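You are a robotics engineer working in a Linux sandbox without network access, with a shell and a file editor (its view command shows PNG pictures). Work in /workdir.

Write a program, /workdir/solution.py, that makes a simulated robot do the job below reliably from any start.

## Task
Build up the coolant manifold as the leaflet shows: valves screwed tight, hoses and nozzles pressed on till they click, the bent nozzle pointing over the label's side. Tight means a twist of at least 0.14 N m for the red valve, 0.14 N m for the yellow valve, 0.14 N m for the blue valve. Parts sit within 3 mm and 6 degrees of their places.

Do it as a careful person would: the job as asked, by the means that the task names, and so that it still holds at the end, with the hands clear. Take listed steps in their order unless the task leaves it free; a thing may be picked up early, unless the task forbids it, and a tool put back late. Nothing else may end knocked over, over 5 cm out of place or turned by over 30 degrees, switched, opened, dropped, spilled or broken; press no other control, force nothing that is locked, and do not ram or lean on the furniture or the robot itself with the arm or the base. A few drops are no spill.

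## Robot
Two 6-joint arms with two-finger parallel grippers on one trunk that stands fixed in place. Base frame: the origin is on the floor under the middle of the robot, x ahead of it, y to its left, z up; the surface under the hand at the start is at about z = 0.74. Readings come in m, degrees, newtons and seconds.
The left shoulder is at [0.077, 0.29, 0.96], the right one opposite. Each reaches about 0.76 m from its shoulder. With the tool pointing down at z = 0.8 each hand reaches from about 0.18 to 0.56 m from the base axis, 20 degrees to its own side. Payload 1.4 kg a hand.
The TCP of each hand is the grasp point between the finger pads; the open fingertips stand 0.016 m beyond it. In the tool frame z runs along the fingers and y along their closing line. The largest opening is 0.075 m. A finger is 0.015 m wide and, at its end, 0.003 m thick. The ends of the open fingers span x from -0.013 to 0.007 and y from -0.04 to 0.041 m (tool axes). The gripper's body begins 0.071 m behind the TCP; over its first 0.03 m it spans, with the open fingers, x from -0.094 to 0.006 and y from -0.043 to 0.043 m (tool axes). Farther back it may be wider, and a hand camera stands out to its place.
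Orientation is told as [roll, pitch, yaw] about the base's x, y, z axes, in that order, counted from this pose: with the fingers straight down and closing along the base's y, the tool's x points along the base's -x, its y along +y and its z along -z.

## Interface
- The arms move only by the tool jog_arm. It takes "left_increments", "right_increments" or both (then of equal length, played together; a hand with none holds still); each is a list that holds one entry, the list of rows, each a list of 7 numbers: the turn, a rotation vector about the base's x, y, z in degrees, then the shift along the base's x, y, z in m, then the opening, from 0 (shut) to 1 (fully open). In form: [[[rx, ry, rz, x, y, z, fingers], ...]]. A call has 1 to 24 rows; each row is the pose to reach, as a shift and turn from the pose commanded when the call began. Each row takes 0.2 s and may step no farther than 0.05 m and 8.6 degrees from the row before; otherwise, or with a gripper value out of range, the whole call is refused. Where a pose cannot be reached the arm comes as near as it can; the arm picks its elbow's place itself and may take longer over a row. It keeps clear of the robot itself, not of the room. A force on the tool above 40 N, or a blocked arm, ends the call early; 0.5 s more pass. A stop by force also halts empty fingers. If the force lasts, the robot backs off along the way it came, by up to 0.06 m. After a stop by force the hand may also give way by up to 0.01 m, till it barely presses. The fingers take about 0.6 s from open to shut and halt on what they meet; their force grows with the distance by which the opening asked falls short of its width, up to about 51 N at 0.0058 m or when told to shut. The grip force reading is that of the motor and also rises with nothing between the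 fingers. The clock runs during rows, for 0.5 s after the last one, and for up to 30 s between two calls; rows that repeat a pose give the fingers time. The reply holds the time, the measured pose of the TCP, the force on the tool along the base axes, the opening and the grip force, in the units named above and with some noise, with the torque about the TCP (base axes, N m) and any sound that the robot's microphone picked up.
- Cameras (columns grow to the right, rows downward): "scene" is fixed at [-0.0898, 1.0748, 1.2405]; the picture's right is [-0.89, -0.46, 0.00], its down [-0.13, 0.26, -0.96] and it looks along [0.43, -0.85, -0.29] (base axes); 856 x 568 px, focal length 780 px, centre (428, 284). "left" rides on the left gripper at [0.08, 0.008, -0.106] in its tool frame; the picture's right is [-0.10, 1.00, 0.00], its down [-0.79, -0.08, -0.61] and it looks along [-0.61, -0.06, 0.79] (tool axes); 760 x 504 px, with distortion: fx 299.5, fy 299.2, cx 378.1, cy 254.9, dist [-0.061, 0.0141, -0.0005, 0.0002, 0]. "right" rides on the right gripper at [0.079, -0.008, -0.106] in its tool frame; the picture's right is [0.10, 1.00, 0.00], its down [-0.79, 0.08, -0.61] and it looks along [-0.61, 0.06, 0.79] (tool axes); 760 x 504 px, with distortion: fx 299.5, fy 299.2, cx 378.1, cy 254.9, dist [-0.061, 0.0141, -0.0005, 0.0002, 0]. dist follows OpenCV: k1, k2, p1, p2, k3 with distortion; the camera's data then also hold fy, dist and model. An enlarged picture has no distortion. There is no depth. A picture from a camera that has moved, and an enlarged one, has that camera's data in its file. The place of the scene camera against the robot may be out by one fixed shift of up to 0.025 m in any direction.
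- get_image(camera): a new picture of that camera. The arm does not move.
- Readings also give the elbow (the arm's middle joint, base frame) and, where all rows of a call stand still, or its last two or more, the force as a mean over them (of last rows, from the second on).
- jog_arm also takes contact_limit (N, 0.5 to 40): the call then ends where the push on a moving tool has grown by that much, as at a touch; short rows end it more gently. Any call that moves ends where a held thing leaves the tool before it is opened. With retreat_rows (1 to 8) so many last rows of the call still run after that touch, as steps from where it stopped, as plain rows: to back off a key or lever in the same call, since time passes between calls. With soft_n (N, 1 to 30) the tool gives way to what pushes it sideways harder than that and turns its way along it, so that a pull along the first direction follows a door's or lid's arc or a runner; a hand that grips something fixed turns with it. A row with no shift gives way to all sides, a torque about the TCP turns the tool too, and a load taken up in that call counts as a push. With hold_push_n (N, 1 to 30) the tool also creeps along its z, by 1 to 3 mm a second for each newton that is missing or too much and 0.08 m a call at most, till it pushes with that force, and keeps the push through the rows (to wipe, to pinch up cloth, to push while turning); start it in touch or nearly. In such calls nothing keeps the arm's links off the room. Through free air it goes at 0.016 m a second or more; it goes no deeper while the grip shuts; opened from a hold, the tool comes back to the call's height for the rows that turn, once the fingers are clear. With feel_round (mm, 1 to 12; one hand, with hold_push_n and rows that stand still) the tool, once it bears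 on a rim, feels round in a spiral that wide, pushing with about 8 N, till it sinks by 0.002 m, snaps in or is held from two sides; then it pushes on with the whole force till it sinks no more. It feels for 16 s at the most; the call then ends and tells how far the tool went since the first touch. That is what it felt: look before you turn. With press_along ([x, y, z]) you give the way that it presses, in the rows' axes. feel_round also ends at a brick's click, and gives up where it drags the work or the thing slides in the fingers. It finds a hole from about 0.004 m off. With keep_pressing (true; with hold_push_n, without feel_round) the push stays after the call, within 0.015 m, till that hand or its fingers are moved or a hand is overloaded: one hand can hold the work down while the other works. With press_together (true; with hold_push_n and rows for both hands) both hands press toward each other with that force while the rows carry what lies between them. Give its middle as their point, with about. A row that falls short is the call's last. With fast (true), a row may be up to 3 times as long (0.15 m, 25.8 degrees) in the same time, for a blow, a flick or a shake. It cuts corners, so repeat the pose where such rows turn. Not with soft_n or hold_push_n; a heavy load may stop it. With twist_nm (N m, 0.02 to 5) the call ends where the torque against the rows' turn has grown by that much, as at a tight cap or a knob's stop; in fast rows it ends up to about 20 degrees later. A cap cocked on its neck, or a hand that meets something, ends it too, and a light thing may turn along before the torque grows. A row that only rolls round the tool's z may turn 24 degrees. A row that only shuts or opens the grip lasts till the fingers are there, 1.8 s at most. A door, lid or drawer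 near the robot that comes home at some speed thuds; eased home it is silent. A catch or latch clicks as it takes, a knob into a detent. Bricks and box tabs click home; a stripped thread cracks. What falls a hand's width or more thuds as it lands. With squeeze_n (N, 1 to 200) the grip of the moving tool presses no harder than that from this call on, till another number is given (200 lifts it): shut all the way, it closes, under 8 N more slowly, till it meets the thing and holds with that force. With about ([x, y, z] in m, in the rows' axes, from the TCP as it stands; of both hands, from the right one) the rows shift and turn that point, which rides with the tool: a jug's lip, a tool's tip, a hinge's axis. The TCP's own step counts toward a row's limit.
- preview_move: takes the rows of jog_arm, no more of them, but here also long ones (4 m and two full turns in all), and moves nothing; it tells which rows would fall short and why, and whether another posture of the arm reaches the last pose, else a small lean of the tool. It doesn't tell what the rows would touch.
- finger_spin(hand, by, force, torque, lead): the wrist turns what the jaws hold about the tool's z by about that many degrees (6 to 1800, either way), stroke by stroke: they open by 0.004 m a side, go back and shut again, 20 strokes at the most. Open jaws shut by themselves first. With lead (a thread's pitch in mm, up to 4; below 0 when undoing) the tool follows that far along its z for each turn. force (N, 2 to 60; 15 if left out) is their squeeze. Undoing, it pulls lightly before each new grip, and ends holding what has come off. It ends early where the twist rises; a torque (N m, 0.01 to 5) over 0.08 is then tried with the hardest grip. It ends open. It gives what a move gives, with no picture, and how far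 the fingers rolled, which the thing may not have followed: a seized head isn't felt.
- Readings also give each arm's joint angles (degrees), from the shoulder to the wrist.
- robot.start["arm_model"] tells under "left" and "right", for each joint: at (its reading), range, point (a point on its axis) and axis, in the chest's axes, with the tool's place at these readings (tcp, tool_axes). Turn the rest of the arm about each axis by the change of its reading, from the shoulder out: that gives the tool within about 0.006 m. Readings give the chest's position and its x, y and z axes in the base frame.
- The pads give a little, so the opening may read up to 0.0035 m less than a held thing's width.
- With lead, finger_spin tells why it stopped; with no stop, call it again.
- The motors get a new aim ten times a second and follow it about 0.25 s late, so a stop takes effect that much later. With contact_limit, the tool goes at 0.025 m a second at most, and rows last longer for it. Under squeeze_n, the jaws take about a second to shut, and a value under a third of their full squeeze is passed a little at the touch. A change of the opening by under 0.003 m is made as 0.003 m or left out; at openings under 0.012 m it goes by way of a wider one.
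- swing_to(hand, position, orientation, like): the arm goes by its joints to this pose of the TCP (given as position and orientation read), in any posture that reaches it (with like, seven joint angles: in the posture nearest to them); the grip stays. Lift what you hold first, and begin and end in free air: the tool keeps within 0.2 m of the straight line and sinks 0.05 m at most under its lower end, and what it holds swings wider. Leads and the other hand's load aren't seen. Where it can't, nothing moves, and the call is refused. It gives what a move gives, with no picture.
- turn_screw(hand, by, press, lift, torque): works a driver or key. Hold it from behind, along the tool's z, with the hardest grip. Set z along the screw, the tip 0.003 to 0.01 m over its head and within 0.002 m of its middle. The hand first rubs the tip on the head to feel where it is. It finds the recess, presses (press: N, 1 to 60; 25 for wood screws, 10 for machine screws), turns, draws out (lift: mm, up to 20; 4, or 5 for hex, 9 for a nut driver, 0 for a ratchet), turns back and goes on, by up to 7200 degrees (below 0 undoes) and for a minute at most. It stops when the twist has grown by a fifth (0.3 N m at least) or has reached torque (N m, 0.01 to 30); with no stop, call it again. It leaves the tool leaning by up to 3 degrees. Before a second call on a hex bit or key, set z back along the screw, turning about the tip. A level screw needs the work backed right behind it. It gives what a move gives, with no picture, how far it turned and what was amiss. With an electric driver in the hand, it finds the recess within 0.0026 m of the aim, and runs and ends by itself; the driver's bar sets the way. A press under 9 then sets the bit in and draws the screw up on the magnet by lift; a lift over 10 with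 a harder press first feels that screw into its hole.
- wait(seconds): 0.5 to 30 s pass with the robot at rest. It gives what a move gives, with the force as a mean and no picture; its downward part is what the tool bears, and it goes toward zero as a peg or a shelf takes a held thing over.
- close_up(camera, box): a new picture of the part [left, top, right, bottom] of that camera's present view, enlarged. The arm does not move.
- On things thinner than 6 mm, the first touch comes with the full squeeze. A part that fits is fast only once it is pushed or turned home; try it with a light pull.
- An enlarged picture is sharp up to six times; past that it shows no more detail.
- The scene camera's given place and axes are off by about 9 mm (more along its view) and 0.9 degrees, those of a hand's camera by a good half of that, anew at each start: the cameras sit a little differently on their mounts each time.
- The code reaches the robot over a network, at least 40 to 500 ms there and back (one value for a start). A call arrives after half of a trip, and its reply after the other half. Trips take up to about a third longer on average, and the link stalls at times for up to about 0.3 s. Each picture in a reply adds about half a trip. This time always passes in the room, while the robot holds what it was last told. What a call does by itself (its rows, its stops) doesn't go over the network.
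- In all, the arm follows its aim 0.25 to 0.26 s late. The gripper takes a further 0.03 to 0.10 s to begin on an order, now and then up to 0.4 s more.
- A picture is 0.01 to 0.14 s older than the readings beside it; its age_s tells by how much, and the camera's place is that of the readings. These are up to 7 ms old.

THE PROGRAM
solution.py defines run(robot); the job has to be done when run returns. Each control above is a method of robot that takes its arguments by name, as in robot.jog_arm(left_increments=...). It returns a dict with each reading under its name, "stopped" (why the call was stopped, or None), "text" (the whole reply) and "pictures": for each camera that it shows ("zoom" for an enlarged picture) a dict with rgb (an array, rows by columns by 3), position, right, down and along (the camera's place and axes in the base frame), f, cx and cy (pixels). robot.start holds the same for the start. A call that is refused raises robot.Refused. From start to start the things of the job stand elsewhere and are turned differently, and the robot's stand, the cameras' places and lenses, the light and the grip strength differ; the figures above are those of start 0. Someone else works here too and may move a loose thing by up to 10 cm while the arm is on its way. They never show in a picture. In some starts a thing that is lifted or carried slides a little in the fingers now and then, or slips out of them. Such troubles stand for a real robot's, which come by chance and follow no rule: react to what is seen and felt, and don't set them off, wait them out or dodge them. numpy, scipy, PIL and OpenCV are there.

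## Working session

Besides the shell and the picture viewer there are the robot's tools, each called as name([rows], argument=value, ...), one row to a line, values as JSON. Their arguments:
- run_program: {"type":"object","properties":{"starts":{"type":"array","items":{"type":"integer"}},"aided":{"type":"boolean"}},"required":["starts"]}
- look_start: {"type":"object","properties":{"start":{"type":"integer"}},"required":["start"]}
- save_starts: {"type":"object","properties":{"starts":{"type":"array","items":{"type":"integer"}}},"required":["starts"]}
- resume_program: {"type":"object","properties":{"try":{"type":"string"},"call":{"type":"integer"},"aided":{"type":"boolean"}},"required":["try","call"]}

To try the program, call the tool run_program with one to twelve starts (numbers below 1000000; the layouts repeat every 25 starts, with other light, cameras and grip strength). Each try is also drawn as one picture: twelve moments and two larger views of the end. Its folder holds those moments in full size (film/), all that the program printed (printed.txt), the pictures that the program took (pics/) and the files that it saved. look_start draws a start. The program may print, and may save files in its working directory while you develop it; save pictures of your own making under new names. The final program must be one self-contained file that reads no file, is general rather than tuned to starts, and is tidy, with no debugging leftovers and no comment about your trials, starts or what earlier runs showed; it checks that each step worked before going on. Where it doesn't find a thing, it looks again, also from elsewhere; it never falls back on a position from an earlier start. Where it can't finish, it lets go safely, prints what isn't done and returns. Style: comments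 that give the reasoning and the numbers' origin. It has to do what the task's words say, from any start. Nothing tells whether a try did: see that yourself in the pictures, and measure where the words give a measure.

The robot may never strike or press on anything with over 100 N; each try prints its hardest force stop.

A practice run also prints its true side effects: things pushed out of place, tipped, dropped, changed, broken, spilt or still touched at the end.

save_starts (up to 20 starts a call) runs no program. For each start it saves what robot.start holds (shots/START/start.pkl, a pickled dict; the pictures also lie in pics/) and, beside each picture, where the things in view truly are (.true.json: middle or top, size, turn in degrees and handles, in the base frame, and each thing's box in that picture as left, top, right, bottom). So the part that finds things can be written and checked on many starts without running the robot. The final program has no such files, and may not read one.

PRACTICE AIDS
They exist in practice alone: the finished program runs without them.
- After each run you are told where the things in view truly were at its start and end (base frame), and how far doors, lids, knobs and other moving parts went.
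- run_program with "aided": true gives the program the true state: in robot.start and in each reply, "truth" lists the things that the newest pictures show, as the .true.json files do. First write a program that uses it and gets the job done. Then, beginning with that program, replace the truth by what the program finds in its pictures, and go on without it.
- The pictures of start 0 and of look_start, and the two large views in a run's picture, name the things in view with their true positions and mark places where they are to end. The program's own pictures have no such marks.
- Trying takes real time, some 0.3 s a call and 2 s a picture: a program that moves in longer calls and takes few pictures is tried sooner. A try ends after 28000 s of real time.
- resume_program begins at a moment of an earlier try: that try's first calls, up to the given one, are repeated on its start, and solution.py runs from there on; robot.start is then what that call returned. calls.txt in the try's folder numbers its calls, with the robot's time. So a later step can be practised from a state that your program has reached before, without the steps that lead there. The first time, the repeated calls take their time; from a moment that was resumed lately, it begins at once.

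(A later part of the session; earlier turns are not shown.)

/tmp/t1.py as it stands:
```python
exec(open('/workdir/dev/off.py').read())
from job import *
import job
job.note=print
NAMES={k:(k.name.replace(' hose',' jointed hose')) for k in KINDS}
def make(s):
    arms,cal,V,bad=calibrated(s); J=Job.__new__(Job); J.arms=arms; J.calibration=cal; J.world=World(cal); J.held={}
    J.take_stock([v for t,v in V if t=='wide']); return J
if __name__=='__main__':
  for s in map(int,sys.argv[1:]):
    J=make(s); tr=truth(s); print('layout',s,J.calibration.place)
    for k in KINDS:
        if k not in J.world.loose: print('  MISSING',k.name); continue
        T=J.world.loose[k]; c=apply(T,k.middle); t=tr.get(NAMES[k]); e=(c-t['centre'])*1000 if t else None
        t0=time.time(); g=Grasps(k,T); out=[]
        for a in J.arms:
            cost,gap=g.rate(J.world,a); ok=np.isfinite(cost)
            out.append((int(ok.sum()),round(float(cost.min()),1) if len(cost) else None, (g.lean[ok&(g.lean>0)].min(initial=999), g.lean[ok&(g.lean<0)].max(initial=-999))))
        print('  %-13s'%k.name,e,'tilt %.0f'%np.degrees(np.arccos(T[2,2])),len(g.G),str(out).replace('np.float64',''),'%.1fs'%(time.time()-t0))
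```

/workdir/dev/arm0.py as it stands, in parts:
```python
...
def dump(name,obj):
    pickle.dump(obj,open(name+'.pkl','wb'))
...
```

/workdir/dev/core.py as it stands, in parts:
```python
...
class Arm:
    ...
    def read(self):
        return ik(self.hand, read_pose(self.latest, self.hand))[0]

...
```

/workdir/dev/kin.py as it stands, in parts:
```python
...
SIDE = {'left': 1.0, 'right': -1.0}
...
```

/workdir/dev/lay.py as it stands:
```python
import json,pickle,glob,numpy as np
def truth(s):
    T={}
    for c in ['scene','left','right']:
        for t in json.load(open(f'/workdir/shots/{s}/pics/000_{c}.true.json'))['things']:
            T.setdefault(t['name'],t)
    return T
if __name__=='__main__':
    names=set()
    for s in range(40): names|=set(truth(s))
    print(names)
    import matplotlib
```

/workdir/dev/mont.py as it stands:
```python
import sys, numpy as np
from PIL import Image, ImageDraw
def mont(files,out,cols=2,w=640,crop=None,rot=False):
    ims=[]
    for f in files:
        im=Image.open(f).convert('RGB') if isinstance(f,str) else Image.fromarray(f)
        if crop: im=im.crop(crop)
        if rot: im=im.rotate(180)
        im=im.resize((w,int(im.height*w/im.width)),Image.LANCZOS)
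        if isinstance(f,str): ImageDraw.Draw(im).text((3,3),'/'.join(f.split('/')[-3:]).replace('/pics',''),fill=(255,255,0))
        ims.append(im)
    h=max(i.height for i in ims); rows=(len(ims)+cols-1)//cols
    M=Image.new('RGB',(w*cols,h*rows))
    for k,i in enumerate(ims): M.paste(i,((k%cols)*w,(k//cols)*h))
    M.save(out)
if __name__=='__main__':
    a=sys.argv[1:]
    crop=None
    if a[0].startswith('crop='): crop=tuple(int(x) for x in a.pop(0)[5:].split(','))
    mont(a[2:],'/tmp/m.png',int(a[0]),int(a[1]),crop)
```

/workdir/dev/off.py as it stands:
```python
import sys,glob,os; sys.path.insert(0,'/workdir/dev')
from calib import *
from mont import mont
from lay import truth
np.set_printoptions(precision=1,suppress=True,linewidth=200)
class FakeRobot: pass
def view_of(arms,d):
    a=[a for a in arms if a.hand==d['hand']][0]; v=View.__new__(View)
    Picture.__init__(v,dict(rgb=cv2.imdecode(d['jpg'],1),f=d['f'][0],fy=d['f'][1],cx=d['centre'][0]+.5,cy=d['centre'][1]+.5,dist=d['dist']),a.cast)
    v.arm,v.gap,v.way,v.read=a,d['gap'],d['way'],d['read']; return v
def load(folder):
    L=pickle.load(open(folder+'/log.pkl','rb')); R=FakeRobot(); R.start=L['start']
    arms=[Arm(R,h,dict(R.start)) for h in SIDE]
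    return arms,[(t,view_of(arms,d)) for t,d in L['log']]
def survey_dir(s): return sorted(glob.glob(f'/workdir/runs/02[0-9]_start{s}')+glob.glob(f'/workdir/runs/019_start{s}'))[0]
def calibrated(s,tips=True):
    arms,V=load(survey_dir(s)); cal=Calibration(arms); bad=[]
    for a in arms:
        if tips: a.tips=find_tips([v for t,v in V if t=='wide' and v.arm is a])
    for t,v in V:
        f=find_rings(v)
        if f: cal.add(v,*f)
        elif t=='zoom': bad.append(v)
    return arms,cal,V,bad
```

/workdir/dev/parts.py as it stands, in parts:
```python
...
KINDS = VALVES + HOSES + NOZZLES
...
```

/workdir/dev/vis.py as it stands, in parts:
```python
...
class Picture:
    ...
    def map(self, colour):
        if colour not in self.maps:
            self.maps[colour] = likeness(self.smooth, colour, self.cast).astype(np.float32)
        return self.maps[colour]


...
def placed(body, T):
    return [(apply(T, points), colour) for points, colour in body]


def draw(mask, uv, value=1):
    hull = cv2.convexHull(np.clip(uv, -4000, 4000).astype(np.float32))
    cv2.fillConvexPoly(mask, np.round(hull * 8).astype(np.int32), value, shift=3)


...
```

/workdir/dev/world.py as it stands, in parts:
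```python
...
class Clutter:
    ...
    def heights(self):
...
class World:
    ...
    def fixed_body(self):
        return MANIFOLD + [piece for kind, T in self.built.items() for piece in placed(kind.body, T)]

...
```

```bash
cd /workdir/dev; python3 - <<'E'
s=open('off.py').read()
s=s.replace("def survey_dir(s): return sorted(glob.glob(f'/workdir/runs/02[0-9]_start{s}')+glob.glob(f'/workdir/runs/019_start{s}'))[0]",
"def survey_dir(s): return [d for d in sorted(glob.glob(f'/workdir/runs/02[0-9]_start{s}')+glob.glob(f'/workdir/runs/019_start{s}')+glob.glob(f'/workdir/runs/0[34][09]_start{100+s}')) if os.path.exists(d+'/log.pkl')][0]")
open('off.py','w').write(s)
E
(python3 /tmp/t1.py 0 1 2 3 4 5 6 7 8 9 10 11 12 > /tmp/a.txt 2>&1 &  python3 /tmp/t1.py 13 14 15 16 17 18 19 20 21 22 23 24 > /tmp/b.txt 2>&1; wait); cat /tmp/a.txt /tmp/b.txt | cut -c1-150
```

```text
layout 0 [453.6  73.2  -0.4]
  red valve     [-27.9  -0.   -0.5] tilt 103 658 [(283, 0.0, ((75.0), (-55.0))), (0, inf, ((999.0), (-999.0)))] 0.3s
  yellow valve  [-29.2   1.5  -0.5] tilt 99 602 [(152, 0.0, ((65.0), (-60.0))), (0, inf, ((999.0), (-999.0)))] 0.2s
  blue valve    [-27.6   0.5  -0.9] tilt 96 554 [(85, 0.0, ((999.0), (-55.0))), (0, inf, ((999.0), (-999.0)))] 0.1s
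  long hose     [-183.1  287.1  -47.6] tilt 89 990 [(155, 0.0, ((80.0), (-999.0))), (355, 0.0, ((65.0), (-45.0)))] 0.7s
  short hose    [-29.4   3.1  -0.2] tilt 90 540 [(0, inf, ((999.0), (-999.0))), (206, 0.0, ((55.0), (-45.0)))] 0.2s
  medium hose   [ 131.4 -278.6   42.3] tilt 6 2736 [(0, inf, ((999.0), (-999.0))), (481, 0.0, ((10.0), (-5.0)))] 0.5s
  jet nozzle    [-28.9  -0.8  -0.2] tilt 105 246 [(28, 2.7, ((100.0), (-95.0))), (20, 0.0, ((125.0), (-999.0)))] 0.1s
  fan nozzle    [-27.5   2.8  -1.3] tilt 104 196 [(1, 16.2, ((105.0), (-999.0))), (43, 0.0, ((999.0), (-110.0)))] 0.1s
  bent nozzle   [-22.9   7.8   0.1] tilt 103 227 [(8, 0.0, ((999.0), (-55.0))), (49, 2.0, ((95.0), (-70.0)))] 0.1s
layout 1 [516.7 -77.5   0. ]
  red valve     [-12.4   2.6  -2.6] tilt 96 504 [(122, 0.0, ((999.0), (-50.0))), (388, 0.0, ((60.0), (-50.0)))] 0.4s
  yellow valve  [-15.4  -2.9  -1.3] tilt 100 592 [(24, 7.1, ((75.0), (-75.0))), (4, 6.0, ((120.0), (-999.0)))] 0.1s
  blue valve    [-13.3   2.4  -2.1] tilt 93 516 [(201, 0.0, ((60.0), (-45.0))), (104, 0.0, ((999.0), (-45.0)))] 0.3s
  long hose     [ 29.6  -4.3 -47.4] tilt 86 1283 [(0, inf, ((999.0), (-999.0))), (58, 0.0, ((110.0), (-999.0)))] 0.1s
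  short hose    [-12.4   2.4  -3.5] tilt 82 792 [(0, inf, ((999.0), (-999.0))), (113, 0.0, ((80.0), (-999.0)))] 0.2s
  medium hose   [-15.6   3.7   0.4] tilt 90 772 [(0, inf, ((999.0), (-999.0))), (86, 0.0, ((999.0), (-45.0)))] 0.1s
  jet nozzle    [-12.3   1.5  -0.7] tilt 106 266 [(67, 0.0, ((80.0), (-60.0))), (100, 0.0, ((80.0), (-999.0)))] 0.1s
  fan nozzle    [-10.9   3.1  -1.1] tilt 103 190 [(0, inf, ((999.0), (-999.0))), (86, 0.0, ((999.0), (-55.0)))] 0.1s
  bent nozzle   [-11.9   3.4  -0.5] tilt 100 184 [(0, inf, ((999.0), (-999.0))), (0, inf, ((999.0), (-999.0)))] 0.0s
layout 2 [525.   23.5   0.1]
  red valve     [-2.1  3.4 -0.9] tilt 98 576 [(188, 0.0, ((65.0), (-999.0))), (17, 8.1, ((90.0), (-80.0)))] 0.2s
  yellow valve  [-6.   1.3 -1.4] tilt 99 582 [(159, 0.0, ((65.0), (-55.0))), (0, inf, ((999.0), (-999.0)))] 0.2s
  blue valve    [-4.2  2.7 -0.8] tilt 100 598 [(258, 0.0, ((65.0), (-50.0))), (89, 0.0, ((999.0), (-50.0)))] 0.3s
  long hose     [ 38.1   1.1 -47.6] tilt 87 1120 [(0, inf, ((999.0), (-999.0))), (28, 0.0, ((120.0), (-999.0)))] 0.1s
  short hose    [-3.8  5.9  0.2] tilt 89 582 [(1, 9.4, ((135.0), (-999.0))), (288, 0.0, ((60.0), (-85.0)))] 0.2s
  medium hose   [-9.6  2.1  0.2] tilt 89 806 [(0, inf, ((999.0), (-999.0))), (3, 7.3, ((999.0), (-60.0)))] 0.0s
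  jet nozzle    [-4.4  4.7 -0.3] tilt 104 222 [(29, 0.0, ((999.0), (-55.0))), (130, 0.0, ((65.0), (-55.0)))] 0.1s
  fan nozzle    [-2.9  5.6 -1.4] tilt 106 209 [(0, inf, ((999.0), (-999.0))), (61, 0.0, ((999.0), (-70.0)))] 0.1s
  bent nozzle   [-6.9  6.4  0.7] tilt 100 209 [(74, 0.0, ((999.0), (-55.0))), (18, 0.0, ((999.0), (-55.0)))] 0.1s
layout 3 [472.9  71.1   0.2]
  red valve     [-7.4  0.9 -1.4] tilt 96 548 [(163, 0.0, ((999.0), (-50.0))), (71, 3.9, ((75.0), (-70.0)))] 0.2s
  yellow valve  [-4.4 -0.4 -0.7] tilt 97 572 [(258, 0.0, ((60.0), (-50.0))), (0, inf, ((999.0), (-999.0)))] 0.2s
  blue valve    [-9.8 -2.2 -1.3] tilt 92 546 [(122, 0.0, ((999.0), (-45.0))), (0, inf, ((999.0), (-999.0)))] 0.1s
  long hose     [-9.5  2.8 -1.7] tilt 1 3420 [(0, inf, ((999.0), (-999.0))), (512, 0.0, ((15.0), (-5.0)))] 0.6s
  short hose    [-5.6  3.2  0.5] tilt 90 594 [(0, inf, ((999.0), (-999.0))), (261, 0.0, ((70.0), (-65.0)))] 0.2s
  medium hose   [-7.8 -0.1 -0.2] tilt 90 746 [(139, 0.0, ((999.0), (-45.0))), (370, 0.0, ((55.0), (-45.0)))] 0.5s
  jet nozzle    [-10.4  -1.1  -0.3] tilt 102 200 [(0, inf, ((999.0), (-999.0))), (12, 2.0, ((999.0), (-70.0)))] 0.0s
  fan nozzle    [-9.9  0.9 -0. ] tilt 104 210 [(28, 0.0, ((999.0), (-55.0))), (12, 0.2, ((999.0), (-55.0)))] 0.0s
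  bent nozzle   [-3.7 -4.3  1.8] tilt 98 180 [(132, 0.0, ((75.0), (-75.0))), (53, 0.0, ((90.0), (-999.0)))] 0.1s
layout 4 [523.3 -73.9   0.4]
  red valve     [-9.2  6.2 -1.4] tilt 100 604 [(0, inf, ((999.0), (-999.0))), (77, 0.0, ((105.0), (-999.0)))] 0.1s
  yellow valve  [-11.2   9.3   0. ] tilt 95 574 [(2, 18.7, ((999.0), (-65.0))), (3, 26.2, ((999.0), (-80.0)))] 0.1s
  blue valve    [-7.7  5.7 -1.5] tilt 93 542 [(354, 0.0, ((55.0), (-45.0))), (62, 0.0, ((999.0), (-45.0)))] 0.3s
  long hose     [-6.2 10.3 -2.1] tilt 1 3420 [(0, inf, ((999.0), (-999.0))), (256, 0.0, ((25.0), (-999.0)))] 0.4s
  short hose    [-7.4  6.5 -0. ] tilt 89 584 [(122, 0.0, ((999.0), (-45.0))), (276, 0.0, ((55.0), (-50.0)))] 0.4s
  medium hose   [-5.9  8.  -8.5] tilt 92 880 [(0, inf, ((999.0), (-999.0))), (0, inf, ((999.0), (-999.0)))] 0.0s
  jet nozzle    [-6.6  6.9 -0.1] tilt 104 220 [(0, inf, ((999.0), (-999.0))), (71, 0.0, ((65.0), (-55.0)))] 0.1s
  fan nozzle    [-4.4  8.4 -1.1] tilt 103 191 [(0, inf, ((999.0), (-999.0))), (75, 0.0, ((95.0), (-85.0)))] 0.1s
  bent nozzle   [-2.4  3.8  0.6] tilt 100 188 [(16, 6.7, ((95.0), (-70.0))), (59, 0.0, ((95.0), (-999.0)))] 0.1s
layout 5 [483.9 -84.8  -0.1]
  red valve     [ 4.1 -4.8 -2.2] tilt 97 536 [(154, 0.0, ((85.0), (-999.0))), (268, 0.0, ((80.0), (-60.0)))] 0.4s
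  yellow valve  [ 6.4 -4.1 -0.9] tilt 97 574 [(199, 0.0, ((999.0), (-50.0))), (75, 0.4, ((90.0), (-100.0)))] 0.2s
  blue valve    [ 4.2 -4.2 -2.3] tilt 95 500 [(96, 0.0, ((999.0), (-50.0))), (165, 0.0, ((65.0), (-999.0)))] 0.2s
  long hose     [-0.  -4.2 -2.1] tilt 1 3420 [(0, inf, ((999.0), (-999.0))), (410, 0.0, ((20.0), (-5.0)))] 0.5s
  short hose    [ 0.9 -4.4 -0.4] tilt 90 540 [(0, inf, ((999.0), (-999.0))), (163, 0.0, ((999.0), (-45.0)))] 0.1s
  medium hose   [ 0.4 -1.4 -0.9] tilt 92 836 [(0, inf, ((999.0), (-999.0))), (99, 0.0, ((100.0), (-999.0)))] 0.1s
  jet nozzle    [ 0.3 -2.1 -0.3] tilt 107 282 [(0, inf, ((999.0), (-999.0))), (61, 0.0, ((90.0), (-999.0)))] 0.1s
  fan nozzle    [-6.3 -5.6 -0.1] tilt 104 224 [(0, inf, ((999.0), (-999.0))), (0, inf, ((999.0), (-999.0)))] 0.0s
  bent nozzle   [ 4.  -4.5 -0.8] tilt 101 206 [(0, inf, ((999.0), (-999.0))), (30, 3.0, ((90.0), (-70.0)))] 0.0s
layout 6 [469.7  23.4   0.4]
  red valve     [-15.4   2.5  -1.8] tilt 93 528 [(129, 0.0, ((999.0), (-50.0))), (0, inf, ((999.0), (-999.0)))] 0.1s
  yellow valve  [-10.8   3.4  -2.1] tilt 98 544 [(231, 0.0, ((75.0), (-60.0))), (164, 0.0, ((80.0), (-999.0)))] 0.4s
  blue valve    [-11.4   1.9  -1.6] tilt 95 526 [(359, 0.0, ((60.0), (-70.0))), (0, inf, ((999.0), (-999.0)))] 0.3s
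  long hose     [-10.    6.6  -2.3] tilt 1 3420 [(8, 0.9, ((65.0), (-999.0))), (1006, 0.0, ((5.0), (-5.0)))] 1.3s
  short hose    [-8.3  4.7 -0.1] tilt 90 544 [(0, inf, ((999.0), (-999.0))), (127, 0.0, ((999.0), (-45.0)))] 0.1s
  medium hose   [-8.7  4.1 -1.1] tilt 90 688 [(46, 0.5, ((100.0), (-999.0))), (277, 0.0, ((60.0), (-999.0)))] 0.3s
  jet nozzle    [-12.4   1.1  -0.6] tilt 102 206 [(2, 13.4, ((105.0), (-105.0))), (2, 14.1, ((999.0), (-60.0)))] 0.0s
  fan nozzle    [-11.6   3.4  -1.4] tilt 104 190 [(0, inf, ((999.0), (-999.0))), (0, inf, ((999.0), (-999.0)))] 0.0s
  bent nozzle   [-12.9  -4.1  -0.1] tilt 99 171 [(26, 0.0, ((110.0), (-999.0))), (11, 3.5, ((100.0), (-999.0)))] 0.1s
layout 7 [475.4 -29.5   0.2]
  red valve     [-9.2 -0.8 -0.8] tilt 101 620 [(126, 0.0, ((100.0), (-999.0))), (0, inf, ((999.0), (-999.0)))] 0.1s
  yellow valve  [-4.6  1.8 -3.2] tilt 93 484 [(199, 0.0, ((55.0), (-45.0))), (111, 0.0, ((999.0), (-45.0)))] 0.3s
  blue valve    [-5.4 -1.4 -1. ] tilt 97 572 [(40, 10.2, ((95.0), (-999.0))), (15, 15.7, ((105.0), (-70.0)))] 0.2s
  long hose     [-7.8  2.5 -0.7] tilt 1 3420 [(0, inf, ((999.0), (-999.0))), (514, 0.0, ((20.0), (-10.0)))] 0.5s
  short hose    [-6.4  0.9  0.6] tilt 91 618 [(147, 0.0, ((999.0), (-45.0))), (367, 0.0, ((60.0), (-45.0)))] 0.5s
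  medium hose   [-4.5  2.6  0.6] tilt 89 810 [(0, inf, ((999.0), (-999.0))), (244, 0.0, ((999.0), (-45.0)))] 0.2s
  jet nozzle    [-7.   4.3 -1.9] tilt 106 250 [(32, 0.7, ((100.0), (-105.0))), (11, 2.0, ((135.0), (-999.0)))] 0.1s
  fan nozzle    [-5.6  1.3 -0.1] tilt 105 215 [(5, 12.8, ((999.0), (-110.0))), (79, 0.0, ((90.0), (-999.0)))] 0.1s
  bent nozzle   [-3.  -4.1 -0. ] tilt 101 211 [(0, inf, ((999.0), (-999.0))), (81, 0.0, ((75.0), (-999.0)))] 0.1s
layout 8 [485.7 -28.1   0.2]
  red valve     [ 1.6  3.1 -1.9] tilt 100 588 [(100, 0.0, ((105.0), (-999.0))), (0, inf, ((999.0), (-999.0)))] 0.1s
  yellow valve  [3.2 7.1 0. ] tilt 93 576 [(46, 0.0, ((999.0), (-50.0))), (55, 0.0, ((999.0), (-50.0)))] 0.1s
  blue valve    [ 3.3 -3.4 -0.1] tilt 99 610 [(25, 12.9, ((65.0), (-60.0))), (0, inf, ((999.0), (-999.0)))] 0.2s
  long hose     [ 4.8  5.  -2.3] tilt 1 3420 [(0, inf, ((999.0), (-999.0))), (608, 0.0, ((5.0), (-5.0)))] 0.7s
  short hose    [ 2.1  1.9 -0.2] tilt 91 548 [(0, inf, ((999.0), (-999.0))), (31, 5.8, ((100.0), (-80.0)))] 0.0s
  medium hose   [4.7 3.4 0.2] tilt 91 786 [(0, inf, ((999.0), (-999.0))), (204, 0.0, ((80.0), (-999.0)))] 0.1s
  jet nozzle    [ 5.2  1.6 -1.5] tilt 105 220 [(62, 0.0, ((70.0), (-60.0))), (70, 0.0, ((85.0), (-999.0)))] 0.1s
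  fan nozzle    [ 2.5 -0.6 -0.2] tilt 105 213 [(0, inf, ((999.0), (-999.0))), (28, 1.5, ((100.0), (-105.0)))] 0.1s
  bent nozzle   [9.4 5.7 0.1] tilt 101 196 [(2, 6.8, ((999.0), (-55.0))), (86, 0.0, ((70.0), (-55.0)))] 0.1s
layout 9 [528.5 -29.5   0.1]
  red valve     [-1.8 -0.5 -0.5] tilt 96 558 [(130, 0.0, ((60.0), (-50.0))), (38, 0.0, ((999.0), (-50.0)))] 0.2s
  yellow valve  [-2.2  1.  -1.6] tilt 97 540 [(127, 0.3, ((65.0), (-70.0))), (0, inf, ((999.0), (-999.0)))] 0.1s
  blue valve    [-1.7 -0.1 -0.7] tilt 98 586 [(120, 0.0, ((85.0), (-999.0))), (184, 0.0, ((70.0), (-55.0)))] 0.3s
  long hose     [ 41.2  -1.4 -49.1] tilt 92 1001 [(0, inf, ((999.0), (-999.0))), (16, 0.3, ((110.0), (-999.0)))] 0.1s
  short hose    [-1.1  0.7 -0.8] tilt 89 532 [(26, 0.5, ((115.0), (-999.0))), (395, 0.0, ((50.0), (-70.0)))] 0.3s
  medium hose   [-0.1  2.  -0.6] tilt 90 688 [(41, 0.3, ((105.0), (-999.0))), (426, 0.0, ((55.0), (-45.0)))] 0.4s
  jet nozzle    [-6.7 -1.  -0.6] tilt 105 226 [(0, inf, ((999.0), (-999.0))), (0, inf, ((999.0), (-999.0)))] 0.0s
  fan nozzle    [-4.  -0.4 -0.3] tilt 102 195 [(0, inf, ((999.0), (-999.0))), (37, 1.7, ((90.0), (-85.0)))] 0.1s
  bent nozzle   [-4.1  4.9  0.4] tilt 99 173 [(53, 0.4, ((70.0), (-55.0))), (57, 0.0, ((999.0), (-55.0)))] 0.1s
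layout 10 [474.8 -36.9  -0.7]
  red valve     [-5.4 -9.7 -0.7] tilt 91 564 [(198, 0.0, ((70.0), (-60.0))), (0, inf, ((999.0), (-999.0)))] 0.2s
  yellow valve  [-5.5 -5.  -1.6] tilt 93 536 [(0, inf, ((999.0), (-999.0))), (48, 6.7, ((105.0), (-85.0)))] 0.3s
  blue valve    [-4.6 -3.4 -0.5] tilt 96 572 [(149, 0.0, ((999.0), (-65.0))), (145, 0.0, ((75.0), (-65.0)))] 0.3s
  long hose     [ 33.4 -11.1 -47.8] tilt 88 1092 [(0, inf, ((999.0), (-999.0))), (50, 0.0, ((110.0), (-999.0)))] 0.1s
  short hose    [-4.6 -6.4  0.5] tilt 89 596 [(168, 0.0, ((80.0), (-999.0))), (305, 0.0, ((65.0), (-50.0)))] 0.4s
  medium hose   [-8.2 -3.4  2.6] tilt 91 946 [(0, inf, ((999.0), (-999.0))), (787, 0.0, ((55.0), (-45.0)))] 0.5s
  jet nozzle    [-15.  -10.8   0.2] tilt 103 222 [(0, inf, ((999.0), (-999.0))), (0, inf, ((999.0), (-999.0)))] 0.0s
  fan nozzle    [-8.3 -8.5 -0.7] tilt 105 207 [(0, inf, ((999.0), (-999.0))), (35, 0.0, ((105.0), (-999.0)))] 0.0s
  bent nozzle   [-12.1  -7.7   0.1] tilt 99 185 [(15, 5.3, ((95.0), (-85.0))), (12, 0.1, ((999.0), (-60.0)))] 0.0s
layout 11 [ 479.6 -128.6    0.2]
  red valve     [-1.9  3.  -0.8] tilt 99 592 [(112, 0.0, ((80.0), (-999.0))), (6, 14.1, ((999.0), (-110.0)))] 0.2s
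  yellow valve  [-3.8  0.2 -0.8] tilt 100 596 [(95, 0.0, ((110.0), (-999.0))), (17, 3.1, ((115.0), (-110.0)))] 0.1s
  blue valve    [-3.5  3.1 -1.4] tilt 100 600 [(55, 0.0, ((115.0), (-999.0))), (0, inf, ((999.0), (-999.0)))] 0.1s
  long hose     [ -7.6 241.6 -48.2] tilt 90 864 [(0, inf, ((999.0), (-999.0))), (160, 0.0, ((999.0), (-45.0)))] 0.1s
  short hose    [ 0.5  0.2 -0.6] tilt 89 566 [(13, 1.2, ((125.0), (-999.0))), (392, 0.0, ((50.0), (-70.0)))] 0.4s
  medium hose   [   9.2 -240.1   42. ] tilt 8 2736 [(0, inf, ((999.0), (-999.0))), (286, 0.0, ((25.0), (-20.0)))] 0.3s
  jet nozzle    [-1.1  1.9 -0.4] tilt 105 236 [(43, 0.0, ((999.0), (-60.0))), (106, 0.0, ((70.0), (-90.0)))] 0.2s
  fan nozzle    [ 2.8  0.8 -0.2] tilt 103 208 [(0, inf, ((999.0), (-999.0))), (141, 0.0, ((75.0), (-55.0)))] 0.1s
  bent nozzle   [ 3.1 -3.8  0.3] tilt 101 217 [(24, 4.4, ((95.0), (-80.0))), (75, 0.0, ((90.0), (-999.0)))] 0.1s
layout 12 [467.8 -27.6  -0. ]
  red valve     [-12.8   2.7  -1.6] tilt 97 556 [(369, 0.0, ((60.0), (-80.0))), (150, 0.0, ((999.0), (-50.0)))] 0.4s
  yellow valve  [-12.8   2.2  -1.7] tilt 100 588 [(131, 0.0, ((80.0), (-95.0))), (0, inf, ((999.0), (-999.0)))] 0.1s
  blue valve    [-13.9   3.7  -2.1] tilt 98 554 [(121, 1.7, ((70.0), (-60.0))), (0, inf, ((999.0), (-999.0)))] 0.1s
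  long hose     [-12.7   5.5  -2.7] tilt 1 3420 [(0, inf, ((999.0), (-999.0))), (759, 0.0, ((5.0), (-5.0)))] 0.8s
  short hose    [-13.2   2.2  -0.5] tilt 92 610 [(0, inf, ((999.0), (-999.0))), (0, inf, ((999.0), (-999.0)))] 0.3s
  medium hose   [-16.4   0.2   0.1] tilt 91 780 [(46, 0.1, ((100.0), (-999.0))), (89, 0.0, ((100.0), (-999.0)))] 0.1s
  jet nozzle    [-17.    4.2  -0.8] tilt 107 292 [(0, inf, ((999.0), (-999.0))), (29, 0.0, ((130.0), (-999.0)))] 0.0s
  fan nozzle    [-12.9   7.   -0.5] tilt 105 215 [(0, inf, ((999.0), (-999.0))), (105, 0.0, ((105.0), (-85.0)))] 0.1s
  bent nozzle   [-8.3  6.9  0.7] tilt 97 185 [(22, 0.0, ((999.0), (-50.0))), (155, 0.0, ((65.0), (-50.0)))] 0.1s
layout 13 [483.1 -73.9   0.4]
  red valve     [ 1.8  4.9 -3.5] tilt 93 564 [(45, 0.1, ((999.0), (-50.0))), (21, 2.1, ((999.0), (-50.0)))] 0.2s
  yellow valve  [ 2.2  7.2 -0.8] tilt 100 610 [(17, 18.9, ((85.0), (-75.0))), (30, 12.5, ((85.0), (-999.0)))] 0.3s
  blue valve    [ 0.5  6.7 -1.4] tilt 94 538 [(40, 0.0, ((999.0), (-45.0))), (0, inf, ((999.0), (-999.0)))] 0.0s
  long hose     [ 49.    6.  -46.9] tilt 84 1424 [(0, inf, ((999.0), (-999.0))), (1, 25.9, ((110.0), (-999.0)))] 0.2s
  short hose    [-0.4  2.7  0.6] tilt 89 600 [(0, inf, ((999.0), (-999.0))), (3, 20.6, ((999.0), (-65.0)))] 0.1s
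  medium hose   [-136.1  -77.    39.9] tilt 6 2736 [(0, inf, ((999.0), (-999.0))), (298, 0.0, ((25.0), (-15.0)))] 0.4s
  jet nozzle    [ 3.3  7.  -1. ] tilt 106 264 [(0, inf, ((999.0), (-999.0))), (143, 0.0, ((95.0), (-95.0)))] 0.2s
  fan nozzle    [-0.3  8.7  0.1] tilt 107 250 [(0, inf, ((999.0), (-999.0))), (3, 16.3, ((95.0), (-999.0)))] 0.0s
  bent nozzle   [ 7.2 12.  -0.1] tilt 102 213 [(0, inf, ((999.0), (-999.0))), (75, 0.0, ((999.0), (-55.0)))] 0.1s
layout 14 [467.4 -31.1  -0.2]
  red valve     [-13.5  -3.6  -1.2] tilt 97 566 [(118, 0.0, ((999.0), (-55.0))), (0, inf, ((999.0), (-999.0)))] 0.1s
  yellow valve  [-14.8   0.4  -1.2] tilt 99 590 [(186, 0.0, ((80.0), (-70.0))), (18, 0.7, ((999.0), (-50.0)))] 0.2s
  blue valve    [-11.9  -1.   -1.2] tilt 96 548 [(356, 0.0, ((60.0), (-50.0))), (70, 0.0, ((999.0), (-50.0)))] 0.3s
  long hose     [-13.7   2.2  -2.3] tilt 1 3420 [(0, inf, ((999.0), (-999.0))), (905, 0.0, ((5.0), (-5.0)))] 1.0s
  short hose    [-15.8   0.2  -0.9] tilt 91 532 [(0, inf, ((999.0), (-999.0))), (24, 6.9, ((65.0), (-50.0)))] 0.0s
  medium hose   [-14.8   2.6  -1. ] tilt 91 712 [(0, inf, ((999.0), (-999.0))), (154, 0.0, ((90.0), (-999.0)))] 0.1s
  jet nozzle    [-13.8  -1.5  -0.4] tilt 103 214 [(23, 0.1, ((999.0), (-55.0))), (81, 0.0, ((999.0), (-55.0)))] 0.1s
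  fan nozzle    [-12.8   0.3   0.4] tilt 104 216 [(57, 0.6, ((95.0), (-60.0))), (53, 0.1, ((85.0), (-999.0)))] 0.1s
  bent nozzle   [-14.3  -3.2   1. ] tilt 99 172 [(0, inf, ((999.0), (-999.0))), (59, 0.0, ((85.0), (-999.0)))] 0.1s
layout 15 [483.2 -28.9   0.1]
  red valve     [ 3.3 -0.2 -1.7] tilt 93 530 [(275, 0.0, ((55.0), (-45.0))), (38, 0.0, ((999.0), (-45.0)))] 0.2s
  yellow valve  [ 1.3  0.9 -2.4] tilt 91 518 [(0, inf, ((999.0), (-999.0))), (33, 0.5, ((999.0), (-60.0)))] 0.1s
  blue valve    [ 4.2 -0.5 -2.6] tilt 98 524 [(333, 0.0, ((70.0), (-80.0))), (101, 0.0, ((95.0), (-999.0)))] 0.3s
  long hose     [ 50.6  12.  -45.1] tilt 88 1242 [(0, inf, ((999.0), (-999.0))), (35, 0.0, ((115.0), (-999.0)))] 0.1s
  short hose    [ 0.4 -0.7 -0.8] tilt 89 530 [(10, 1.0, ((999.0), (-45.0))), (24, 0.6, ((999.0), (-45.0)))] 0.0s
  medium hose   [2.1 1.6 1.5] tilt 88 950 [(183, 0.0, ((999.0), (-45.0))), (660, 0.0, ((50.0), (-45.0)))] 0.7s
  jet nozzle    [ 3.2  3.1 -1. ] tilt 105 238 [(0, inf, ((999.0), (-999.0))), (78, 0.0, ((85.0), (-999.0)))] 0.1s
  fan nozzle    [ 0.5  4.1 -0.6] tilt 102 195 [(0, inf, ((999.0), (-999.0))), (27, 0.0, ((999.0), (-55.0)))] 0.0s
  bent nozzle   [-5.2  3.8  0.2] tilt 100 186 [(10, 11.2, ((100.0), (-85.0))), (0, inf, ((999.0), (-999.0)))] 0.0s
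layout 16 [522.7 -28.1   0.1]
  red valve     [-9.9  2.  -1.7] tilt 100 576 [(143, 1.2, ((80.0), (-65.0))), (0, inf, ((999.0), (-999.0)))] 0.1s
  yellow valve  [-7.7  0.3 -2. ] tilt 98 548 [(164, 0.4, ((75.0), (-55.0))), (0, inf, ((999.0), (-999.0)))] 0.2s
  blue valve    [-8.6  3.5 -2.1] tilt 91 524 [(264, 0.0, ((55.0), (-45.0))), (92, 0.0, ((999.0), (-45.0)))] 0.2s
  long hose     [ 37.4   4.6 -46.9] tilt 85 1348 [(0, inf, ((999.0), (-999.0))), (2, 16.8, ((105.0), (-999.0)))] 0.2s
  short hose    [-7.   2.6  0.6] tilt 92 650 [(45, 0.0, ((999.0), (-45.0))), (539, 0.0, ((55.0), (-45.0)))] 0.4s
  medium hose   [-137.2  -28.9   40.3] tilt 3 2736 [(0, inf, ((999.0), (-999.0))), (358, 0.0, ((15.0), (-5.0)))] 0.4s
  jet nozzle    [-5.9 -0.5 -0.6] tilt 103 212 [(3, 9.2, ((999.0), (-90.0))), (64, 0.0, ((90.0), (-90.0)))] 0.1s
  fan nozzle    [-9.7  2.  -0.7] tilt 102 187 [(0, inf, ((999.0), (-999.0))), (25, 0.0, ((999.0), (-55.0)))] 0.0s
  bent nozzle   [-1.   2.3  1.1] tilt 100 209 [(0, inf, ((999.0), (-999.0))), (113, 0.0, ((70.0), (-55.0)))] 0.1s
layout 17 [ 476.9 -124.9    0.4]
  red valve     [-4.4  5.  -2.1] tilt 99 568 [(12, 0.4, ((999.0), (-50.0))), (96, 3.8, ((75.0), (-65.0)))] 0.1s
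  yellow valve  [-5.5  4.3 -0.4] tilt 98 586 [(0, inf, ((999.0), (-999.0))), (84, 0.0, ((999.0), (-50.0)))] 0.1s
  blue valve    [-7.2  0.9 -0.6] tilt 95 556 [(270, 0.0, ((70.0), (-50.0))), (2, 16.4, ((999.0), (-45.0)))] 0.2s
  long hose     [ 0.4  7.6 -3.5] tilt 1 3420 [(0, inf, ((999.0), (-999.0))), (425, 0.0, ((15.0), (-10.0)))] 0.6s
  short hose    [-5.8  6.3 -0.8] tilt 91 540 [(0, inf, ((999.0), (-999.0))), (3, 17.2, ((999.0), (-55.0)))] 0.0s
  medium hose   [ 2.1  6.9 -3.9] tilt 87 908 [(0, inf, ((999.0), (-999.0))), (130, 0.0, ((999.0), (-45.0)))] 0.2s
  jet nozzle    [-3.2 10.3 -0.9] tilt 106 264 [(0, inf, ((999.0), (-999.0))), (6, 0.6, ((145.0), (-999.0)))] 0.0s
  fan nozzle    [-2.5  6.9 -0.3] tilt 104 207 [(0, inf, ((999.0), (-999.0))), (150, 0.0, ((75.0), (-55.0)))] 0.2s
  bent nozzle   [-4.6 -2.2  2.2] tilt 99 192 [(5, 6.9, ((95.0), (-999.0))), (24, 0.4, ((70.0), (-999.0)))] 0.1s
layout 18 [462.2  66.5  -0.5]
  red valve     [-20.4  -6.3  -0.1] tilt 94 574 [(72, 0.0, ((999.0), (-60.0))), (0, inf, ((999.0), (-999.0)))] 0.1s
  yellow valve  [-14.9  -3.6  -4.9] tilt 95 552 [(43, 0.0, ((999.0), (-45.0))), (0, inf, ((999.0), (-999.0)))] 0.1s
  blue valve    [-17.1  -2.7  -1.4] tilt 99 576 [(207, 0.0, ((65.0), (-130.0))), (74, 0.0, ((100.0), (-999.0)))] 0.3s
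  long hose     [-21.7  -0.6  -2.6] tilt 1 3420 [(0, inf, ((999.0), (-999.0))), (738, 0.0, ((5.0), (-5.0)))] 1.0s
  short hose    [-20.3  -5.7  -0.3] tilt 90 540 [(70, 0.0, ((999.0), (-45.0))), (0, inf, ((999.0), (-999.0)))] 0.1s
  medium hose   [-20.5   0.2  -0.2] tilt 91 750 [(0, inf, ((999.0), (-999.0))), (244, 0.0, ((75.0), (-999.0)))] 0.2s
  jet nozzle    [-22.7  -0.3  -0.6] tilt 103 212 [(0, inf, ((999.0), (-999.0))), (24, 0.0, ((999.0), (-65.0)))] 0.0s
  fan nozzle    [-18.1  -1.4  -0.6] tilt 106 222 [(68, 0.0, ((100.0), (-999.0))), (181, 0.0, ((75.0), (-65.0)))] 0.2s
  bent nozzle   [-25.4  -1.5  -0.8] tilt 99 165 [(4, 14.0, ((90.0), (-999.0))), (8, 0.6, ((999.0), (-55.0)))] 0.0s
layout 19 [519.8 -28.   -0.1]
  red valve     [-9.2  1.4 -1.6] tilt 97 540 [(176, 0.0, ((999.0), (-50.0))), (98, 0.0, ((999.0), (-50.0)))] 0.3s
  yellow valve  [-13.8   2.   -0.9] tilt 97 572 [(0, inf, ((999.0), (-999.0))), (80, 0.0, ((999.0), (-50.0)))] 0.1s
  blue valve    [-9.6 -0.1 -1.9] tilt 96 582 [(87, 0.0, ((95.0), (-75.0))), (0, inf, ((999.0), (-999.0)))] 0.2s
  long hose     [-11.2   3.6  -3. ] tilt 0 3420 [(0, inf, ((999.0), (-999.0))), (808, 0.0, ((5.0), (-5.0)))] 1.0s
  short hose    [-9.8  2.1 -1. ] tilt 89 524 [(108, 0.0, ((80.0), (-999.0))), (225, 0.0, ((65.0), (-50.0)))] 0.4s
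  medium hose   [-16.2   3.8  -0.4] tilt 87 862 [(0, inf, ((999.0), (-999.0))), (12, 5.1, ((999.0), (-50.0)))] 0.0s
  jet nozzle    [-8.3  0.9 -0.1] tilt 105 242 [(81, 0.0, ((80.0), (-75.0))), (86, 0.0, ((75.0), (-999.0)))] 0.2s
  fan nozzle    [-22.8   2.5  -0.6] tilt 103 199 [(0, inf, ((999.0), (-999.0))), (0, inf, ((999.0), (-999.0)))] 0.0s
  bent nozzle   [-4.1  1.4  0.4] tilt 99 190 [(0, inf, ((999.0), (-999.0))), (111, 0.0, ((70.0), (-60.0)))] 0.1s
layout 20 [467.3  64.2  -0.6]
  red valve     [-12.3  -8.   -0.6] tilt 92 562 [(4, 16.8, ((999.0), (-50.0))), (1, 18.8, ((999.0), (-50.0)))] 0.2s
  yellow valve  [-12.8  -3.5  -1.1] tilt 98 570 [(312, 0.0, ((75.0), (-55.0))), (107, 0.0, ((95.0), (-999.0)))] 0.4s
  blue valve    [-13.3  -5.7  -0.8] tilt 100 620 [(140, 0.0, ((90.0), (-999.0))), (0, inf, ((999.0), (-999.0)))] 0.1s
  long hose     [-17.1  -2.4  -1.8] tilt 0 3420 [(0, inf, ((999.0), (-999.0))), (1022, 0.0, ((5.0), (-5.0)))] 2.2s
  short hose    [-15.1  -8.4  -1.3] tilt 90 486 [(18, 7.3, ((85.0), (-85.0))), (18, 1.0, ((115.0), (-999.0)))] 0.0s
  medium hose   [-18.2  -4.6   0.2] tilt 89 784 [(0, inf, ((999.0), (-999.0))), (43, 0.2, ((999.0), (-45.0)))] 0.1s
  jet nozzle    [-15.2  -3.4  -0.7] tilt 104 224 [(0, inf, ((999.0), (-999.0))), (137, 0.0, ((70.0), (-60.0)))] 0.1s
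  fan nozzle    [-14.3  -5.   -0.2] tilt 104 210 [(59, 0.0, ((95.0), (-999.0))), (148, 0.0, ((75.0), (-95.0)))] 0.1s
  bent nozzle   [-21.5  -2.7   0.9] tilt 99 182 [(4, 11.0, ((140.0), (-130.0))), (104, 0.0, ((70.0), (-50.0)))] 0.1s
layout 21 [465.2 -24.4   0.5]
  red valve     [-18.    3.3  -1.1] tilt 96 554 [(119, 0.0, ((999.0), (-55.0))), (0, inf, ((999.0), (-999.0)))] 0.1s
  yellow valve  [-18.1   3.2  -0.5] tilt 95 556 [(67, 3.9, ((90.0), (-75.0))), (69, 0.0, ((999.0), (-45.0)))] 0.1s
  blue valve    [-16.2   1.5  -1.3] tilt 97 552 [(376, 0.0, ((60.0), (-60.0))), (11, 0.3, ((999.0), (-50.0)))] 0.3s
  long hose     [ 29.2   6.4 -49.5] tilt 93 1062 [(0, inf, ((999.0), (-999.0))), (28, 0.6, ((110.0), (-999.0)))] 0.1s
  short hose    [-18.9   6.7  -0.8] tilt 89 558 [(60, 0.0, ((999.0), (-50.0))), (2, 15.0, ((90.0), (-90.0)))] 0.1s
  medium hose   [-14.8   8.1  -0.7] tilt 90 708 [(0, inf, ((999.0), (-999.0))), (152, 0.0, ((80.0), (-999.0)))] 0.1s
  jet nozzle    [-16.6   8.9  -1. ] tilt 102 194 [(0, inf, ((999.0), (-999.0))), (5, 3.4, ((999.0), (-65.0)))] 0.0s
  fan nozzle    [-16.8   6.2  -0.3] tilt 103 197 [(0, inf, ((999.0), (-999.0))), (31, 0.0, ((999.0), (-55.0)))] 0.0s
  bent nozzle   [-18.2  -1.    0.9] tilt 100 190 [(67, 0.0, ((90.0), (-999.0))), (123, 0.0, ((85.0), (-70.0)))] 0.1s
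layout 22 [461.3  63.1  -0.5]
  red valve     [-22.8  -7.6  -1.1] tilt 89 568 [(165, 0.4, ((70.0), (-55.0))), (0, inf, ((999.0), (-999.0)))] 0.2s
  yellow valve  [-20.   -3.2  -3.4] tilt 95 472 [(127, 0.0, ((999.0), (-50.0))), (370, 0.0, ((60.0), (-50.0)))] 0.4s
  blue valve    [-20.7  -8.3  -0.7] tilt 98 586 [(121, 0.0, ((95.0), (-999.0))), (0, inf, ((999.0), (-999.0)))] 0.1s
  long hose     [-25.2  -6.8  -3.3] tilt 0 3420 [(0, inf, ((999.0), (-999.0))), (295, 0.0, ((25.0), (-15.0)))] 0.4s
  short hose    [-20.   -6.    0.8] tilt 93 704 [(442, 0.0, ((60.0), (-45.0))), (184, 0.0, ((85.0), (-999.0)))] 0.6s
  medium hose   [-22.2  -3.8   0.1] tilt 89 806 [(62, 3.1, ((100.0), (-70.0))), (13, 11.0, ((999.0), (-50.0)))] 0.4s
  jet nozzle    [-22.   -3.7  -0.2] tilt 106 262 [(21, 0.0, ((120.0), (-999.0))), (102, 0.0, ((70.0), (-999.0)))] 0.1s
  fan nozzle    [-18.9  -7.1  -0.5] tilt 101 198 [(57, 0.0, ((95.0), (-999.0))), (57, 0.0, ((90.0), (-65.0)))] 0.2s
  bent nozzle   [-19.1 -10.6   0.8] tilt 100 209 [(77, 0.0, ((80.0), (-999.0))), (44, 2.2, ((80.0), (-80.0)))] 0.1s
layout 23 [480.5 165.4  -0.5]
  red valve     [ 0.5 -4.8 -1.7] tilt 95 524 [(113, 0.0, ((65.0), (-50.0))), (21, 0.0, ((999.0), (-50.0)))] 0.3s
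  yellow valve  [-3.1 -4.2 -0.8] tilt 97 572 [(96, 1.7, ((65.0), (-50.0))), (20, 0.0, ((999.0), (-50.0)))] 0.2s
  blue valve    [ 0.5 -2.5 -1.1] tilt 98 568 [(448, 0.0, ((60.0), (-60.0))), (111, 0.0, ((999.0), (-50.0)))] 0.4s
  long hose     [-5.  -7.4 -1.9] tilt 1 3420 [(5, 3.6, ((65.0), (-999.0))), (152, 0.0, ((40.0), (-999.0)))] 0.2s
  short hose    [-2.1 -7.2 -0.6] tilt 90 536 [(76, 4.3, ((70.0), (-70.0))), (41, 0.2, ((105.0), (-999.0)))] 0.1s
  medium hose   [-1.1 -3.9 -0.8] tilt 89 750 [(325, 0.0, ((70.0), (-55.0))), (111, 0.0, ((90.0), (-999.0)))] 0.7s
  jet nozzle    [-9.6 -4.1 -0.8] tilt 107 292 [(0, inf, ((999.0), (-999.0))), (0, inf, ((999.0), (-999.0)))] 0.0s
  fan nozzle    [-0.9 -4.2 -0.4] tilt 105 213 [(26, 0.0, ((999.0), (-65.0))), (173, 0.0, ((75.0), (-85.0)))] 0.1s
  bent nozzle   [-5.1 -0.3  1.2] tilt 98 204 [(154, 0.0, ((70.0), (-50.0))), (69, 0.0, ((999.0), (-50.0)))] 0.2s
layout 24 [459.1  20.8  -0.1]
  red valve     [-24.   -2.5  -0.2] tilt 98 600 [(273, 0.0, ((65.0), (-70.0))), (0, inf, ((999.0), (-999.0)))] 0.2s
  yellow valve  [-20.5   3.6  -2.1] tilt 96 526 [(186, 0.0, ((60.0), (-55.0))), (163, 0.0, ((75.0), (-999.0)))] 0.2s
  blue valve    [-21.4   1.7  -0.7] tilt 99 594 [(197, 0.0, ((75.0), (-999.0))), (128, 0.0, ((95.0), (-95.0)))] 0.3s
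  long hose     [-23.8   2.6   0.1] tilt 1 3420 [(0, inf, ((999.0), (-999.0))), (991, 0.0, ((5.0), (-5.0)))] 1.0s
  short hose    [-21.1   3.1  -1.1] tilt 91 584 [(16, 0.5, ((115.0), (-999.0))), (156, 0.0, ((60.0), (-65.0)))] 0.4s
  medium hose   [-22.7   3.9   2.8] tilt 90 936 [(0, inf, ((999.0), (-999.0))), (328, 0.0, ((60.0), (-999.0)))] 0.2s
  jet nozzle    [-20.6   0.4  -0.9] tilt 103 208 [(17, 2.1, ((120.0), (-120.0))), (26, 0.0, ((999.0), (-115.0)))] 0.1s
  fan nozzle    [-24.7   2.4  -0.3] tilt 105 212 [(0, inf, ((999.0), (-999.0))), (10, 3.0, ((100.0), (-999.0)))] 0.0s
  bent nozzle   [-18.2   7.3   0.2] tilt 100 197 [(0, inf, ((999.0), (-999.0))), (28, 0.0, ((95.0), (-55.0)))] 0.1s
```

```bash
cd /workdir/dev; cat > /tmp/t2.py <<'E'
exec(open('/tmp/t1.py').read().split("if __name__")[0])
import copy
for s in map(int,sys.argv[1:]):
    J=make(s)
    for a in J.arms: a.lens.rgb=a.lens.smooth=None
    J.world.clutter.distances=None
    pickle.dump(J,open(f'/tmp/J{s}.pkl','wb'))
E
sed -i 's/^class FakeRobot: pass/class FakeRobot:\n    def __reduce__(s): return (dict,())/' off.py
(python3 /tmp/t2.py 0 1 2 3 4 5 6 7 8 9 10 11 12 > /tmp/a.txt 2>&1 &  python3 /tmp/t2.py 13 14 15 16 17 18 19 20 21 22 23 24 > /tmp/b.txt 2>&1; wait); cat /tmp/a.txt /tmp/b.txt | cut -c1-150; ls -la /tmp/J*.pkl | head -3; cat mont.py; python3 -c "
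from lay import truth
for k,v in truth(9).items(): print(k,v)"
```

```text
-rw-r--r-- 1 agent agent 9807522 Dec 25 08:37 /tmp/J0.pkl
-rw-r--r-- 1 agent agent 9807593 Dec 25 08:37 /tmp/J1.pkl
-rw-r--r-- 1 agent agent 9806240 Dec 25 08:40 /tmp/J10.pkl
import sys, numpy as np
from PIL import Image, ImageDraw
def mont(files,out,cols=2,w=640,crop=None,rot=False):
    ims=[]
    for f in files:
        im=Image.open(f).convert('RGB') if isinstance(f,str) else Image.fromarray(f)
        if crop: im=im.crop(crop)
        if rot: im=im.rotate(180)
        im=im.resize((w,int(im.height*w/im.width)),Image.LANCZOS)
        if isinstance(f,str): ImageDraw.Draw(im).text((3,3),'/'.join(f.split('/')[-3:]).replace('/pics',''),fill=(255,255,0))
        ims.append(im)
    h=max(i.height for i in ims); rows=(len(ims)+cols-1)//cols
    M=Image.new('RGB',(w*cols,h*rows))
    for k,i in enumerate(ims): M.paste(i,((k%cols)*w,(k//cols)*h))
    M.save(out)
if __name__=='__main__':
    a=sys.argv[1:]
    crop=None
    if a[0].startswith('crop='): crop=tuple(int(x) for x in a.pop(0)[5:].split(','))
    mont(a[2:],'/tmp/m.png',int(a[0]),int(a[1]),crop)
red valve {'name': 'red valve', 'centre': [0.478, 0.078, 0.753], 'size': [0.028, 0.028, 0.061], 'yaw': -71.0, 'tilt': 97, 'foot_top_z': [0.73, 0.776], 'box': [345, 329, 379, 360]}
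long jointed hose {'name': 'long jointed hose', 'centre': [0.53, -0.396, 0.798], 'size': [0.022, 0.022, 0.092], 'yaw': -114.0, 'tilt': 0, 'foot_top_z': [0.752, 0.844], 'box': [674, 407, 712, 520]}
jet nozzle {'name': 'jet nozzle', 'centre': [0.724, -0.26, 0.748], 'size': [0.022, 0.022, 0.045], 'yaw': -74.0, 'tilt': 104, 'foot_top_z': [0.732, 0.765], 'box': [685, 382, 730, 414]}
yellow valve {'name': 'yellow valve', 'centre': [0.586, 0.274, 0.753], 'size': [0.028, 0.028, 0.061], 'yaw': 109.0, 'tilt': 97, 'foot_top_z': [0.735, 0.77], 'box': [350, 285, 382, 304]}
short jointed hose {'name': 'short jointed hose', 'centre': [0.427, -0.203, 0.751], 'size': [0.022, 0.022, 0.06], 'yaw': 128.0, 'tilt': 90, 'foot_top_z': [0.74, 0.762], 'box': [417, 431, 483, 462]}
fan nozzle {'name': 'fan nozzle', 'centre': [0.608, -0.177, 0.749], 'size': [0.032, 0.022, 0.043], 'yaw': 36.0, 'tilt': 104, 'foot_top_z': [0.733, 0.765], 'box': [553, 381, 598, 413]}
blue valve {'name': 'blue valve', 'centre': [0.448, -0.034, 0.753], 'size': [0.028, 0.028, 0.061], 'yaw': -167.0, 'tilt': 97, 'foot_top_z': [0.73, 0.776], 'box': [364, 362, 402, 397]}
medium jointed hose {'name': 'medium jointed hose', 'centre': [0.469, -0.131, 0.751], 'size': [0.022, 0.022, 0.076], 'yaw': -174.0, 'tilt': 90, 'foot_top_z': [0.739, 0.763], 'box': [417, 388, 474, 428]}
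bent nozzle {'name': 'bent nozzle', 'centre': [0.417, -0.116, 0.749], 'size': [0.022, 0.033, 0.038], 'yaw': -104.0, 'tilt': 100, 'foot_top_z': [0.731, 0.766], 'box': [377, 398, 411, 434]}
scrap tray {'name': 'scrap tray', 'centre': [0.51, 0.46, 0.754], 'size': [0.13, 0.1, 0.028], 'yaw': -90.0, 'tilt': 0, 'foot_top_z': [0.74, 0.768], 'box': [234, 253, 317, 293]}
cone head {'name': 'cone head', 'centre': [0.49, 0.62, 0.784], 'size': [0.052, 0.052, 0.089], 'yaw': -90.0, 'tilt': 0, 'foot_top_z': [0.74, 0.829], 'box': [216, 214, 247, 265]}
valve block {'name': 'valve block', 'centre': [0.52, 0.23, 0.748], 'size': [0.17, 0.044, 0.016], 'yaw': -90.0, 'tilt': 0, 'foot_top_z': [0.74, 0.756], 'box': [302, 290, 381, 337]}
hose board {'name': 'hose board', 'centre': [0.555, -0.341, 0.751], 'size': [0.18, 0.06, 0.023], 'yaw': -114.0, 'tilt': 0, 'foot_top_z': [0.74, 0.763], 'box': [591, 427, 742, 550]}
rusty bearing {'name': 'rusty bearing', 'centre': [0.59, 0.63, 0.746], 'size': [0.042, 0.042, 0.012], 'yaw': -90.0, 'tilt': 0, 'foot_top_z': [0.74, 0.752], 'box': [271, 245, 293, 255]}
```

```bash
cd /workdir/dev; cat > topmap.py <<'E'
import sys,pickle; sys.path.insert(0,'/workdir/dev')
from job import *
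from mont import mont
def getJ(s):
    J=pickle.load(open(f'/tmp/J{s}.pkl','rb'))
    J.world.loose={[k for k in KINDS if k.name==kk.name][0]:T for kk,T in J.world.loose.items()}
    return J
S=1000
def px(P): P=np.asarray(P); return np.stack([(0.5-P[...,1])*S,(0.88-P[...,0])*S],-1)
BG={'red':(255,60,60),'yellow':(240,220,0),'blue':(70,110,255),'grey':(40,40,40),'brass':(190,150,60),None:(150,150,150)}
def topmap(J,title='',extra=()):
    img=np.full((700,1050,3),(190,220,190),'u1'); c=J.world.clutter; h=c.heights()
    v,u=np.indices(img.shape[:2]); i=np.clip(np.round((0.88-v/S-c.CORNER[0])/c.CELL),0,319).astype(int); j=np.clip(np.round((0.5-u/S-c.CORNER[1])/c.CELL),0,559).astype(int)
    H=h[i,j]; img[H>0]=(200,170,130); img[H>0.025]=(140,110,140); img[H>0.06]=(250,250,250)
    for body in [placed(J.world.fixed_body(),J.world.manifold)[::-1]]+[placed(k.body,T) for k,T in J.world.loose.items()]+list(extra):
        for P,col in body: draw(img,px(P),BG[col])
    for a in J.arms:
        o=np.array([0.06,0.3*SIDE[a.hand]])+a.errors[12:14]/1000
        for r in (0.5,0.6,0.7): cv2.circle(img,tuple(px(o).astype(int)),int(r*S),(0,120,0),1)
    cv2.putText(img,title,(10,690),0,1.5,(0,0,0),3)
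    return img
if __name__=='__main__':
    mont([topmap(getJ(int(s)),s) for s in sys.argv[1:]],'/tmp/m.png',3,660)
E
python3 topmap.py 1 2 4 5 6 9 10 12 13 15 17 19 
```

```text
(no output)
```

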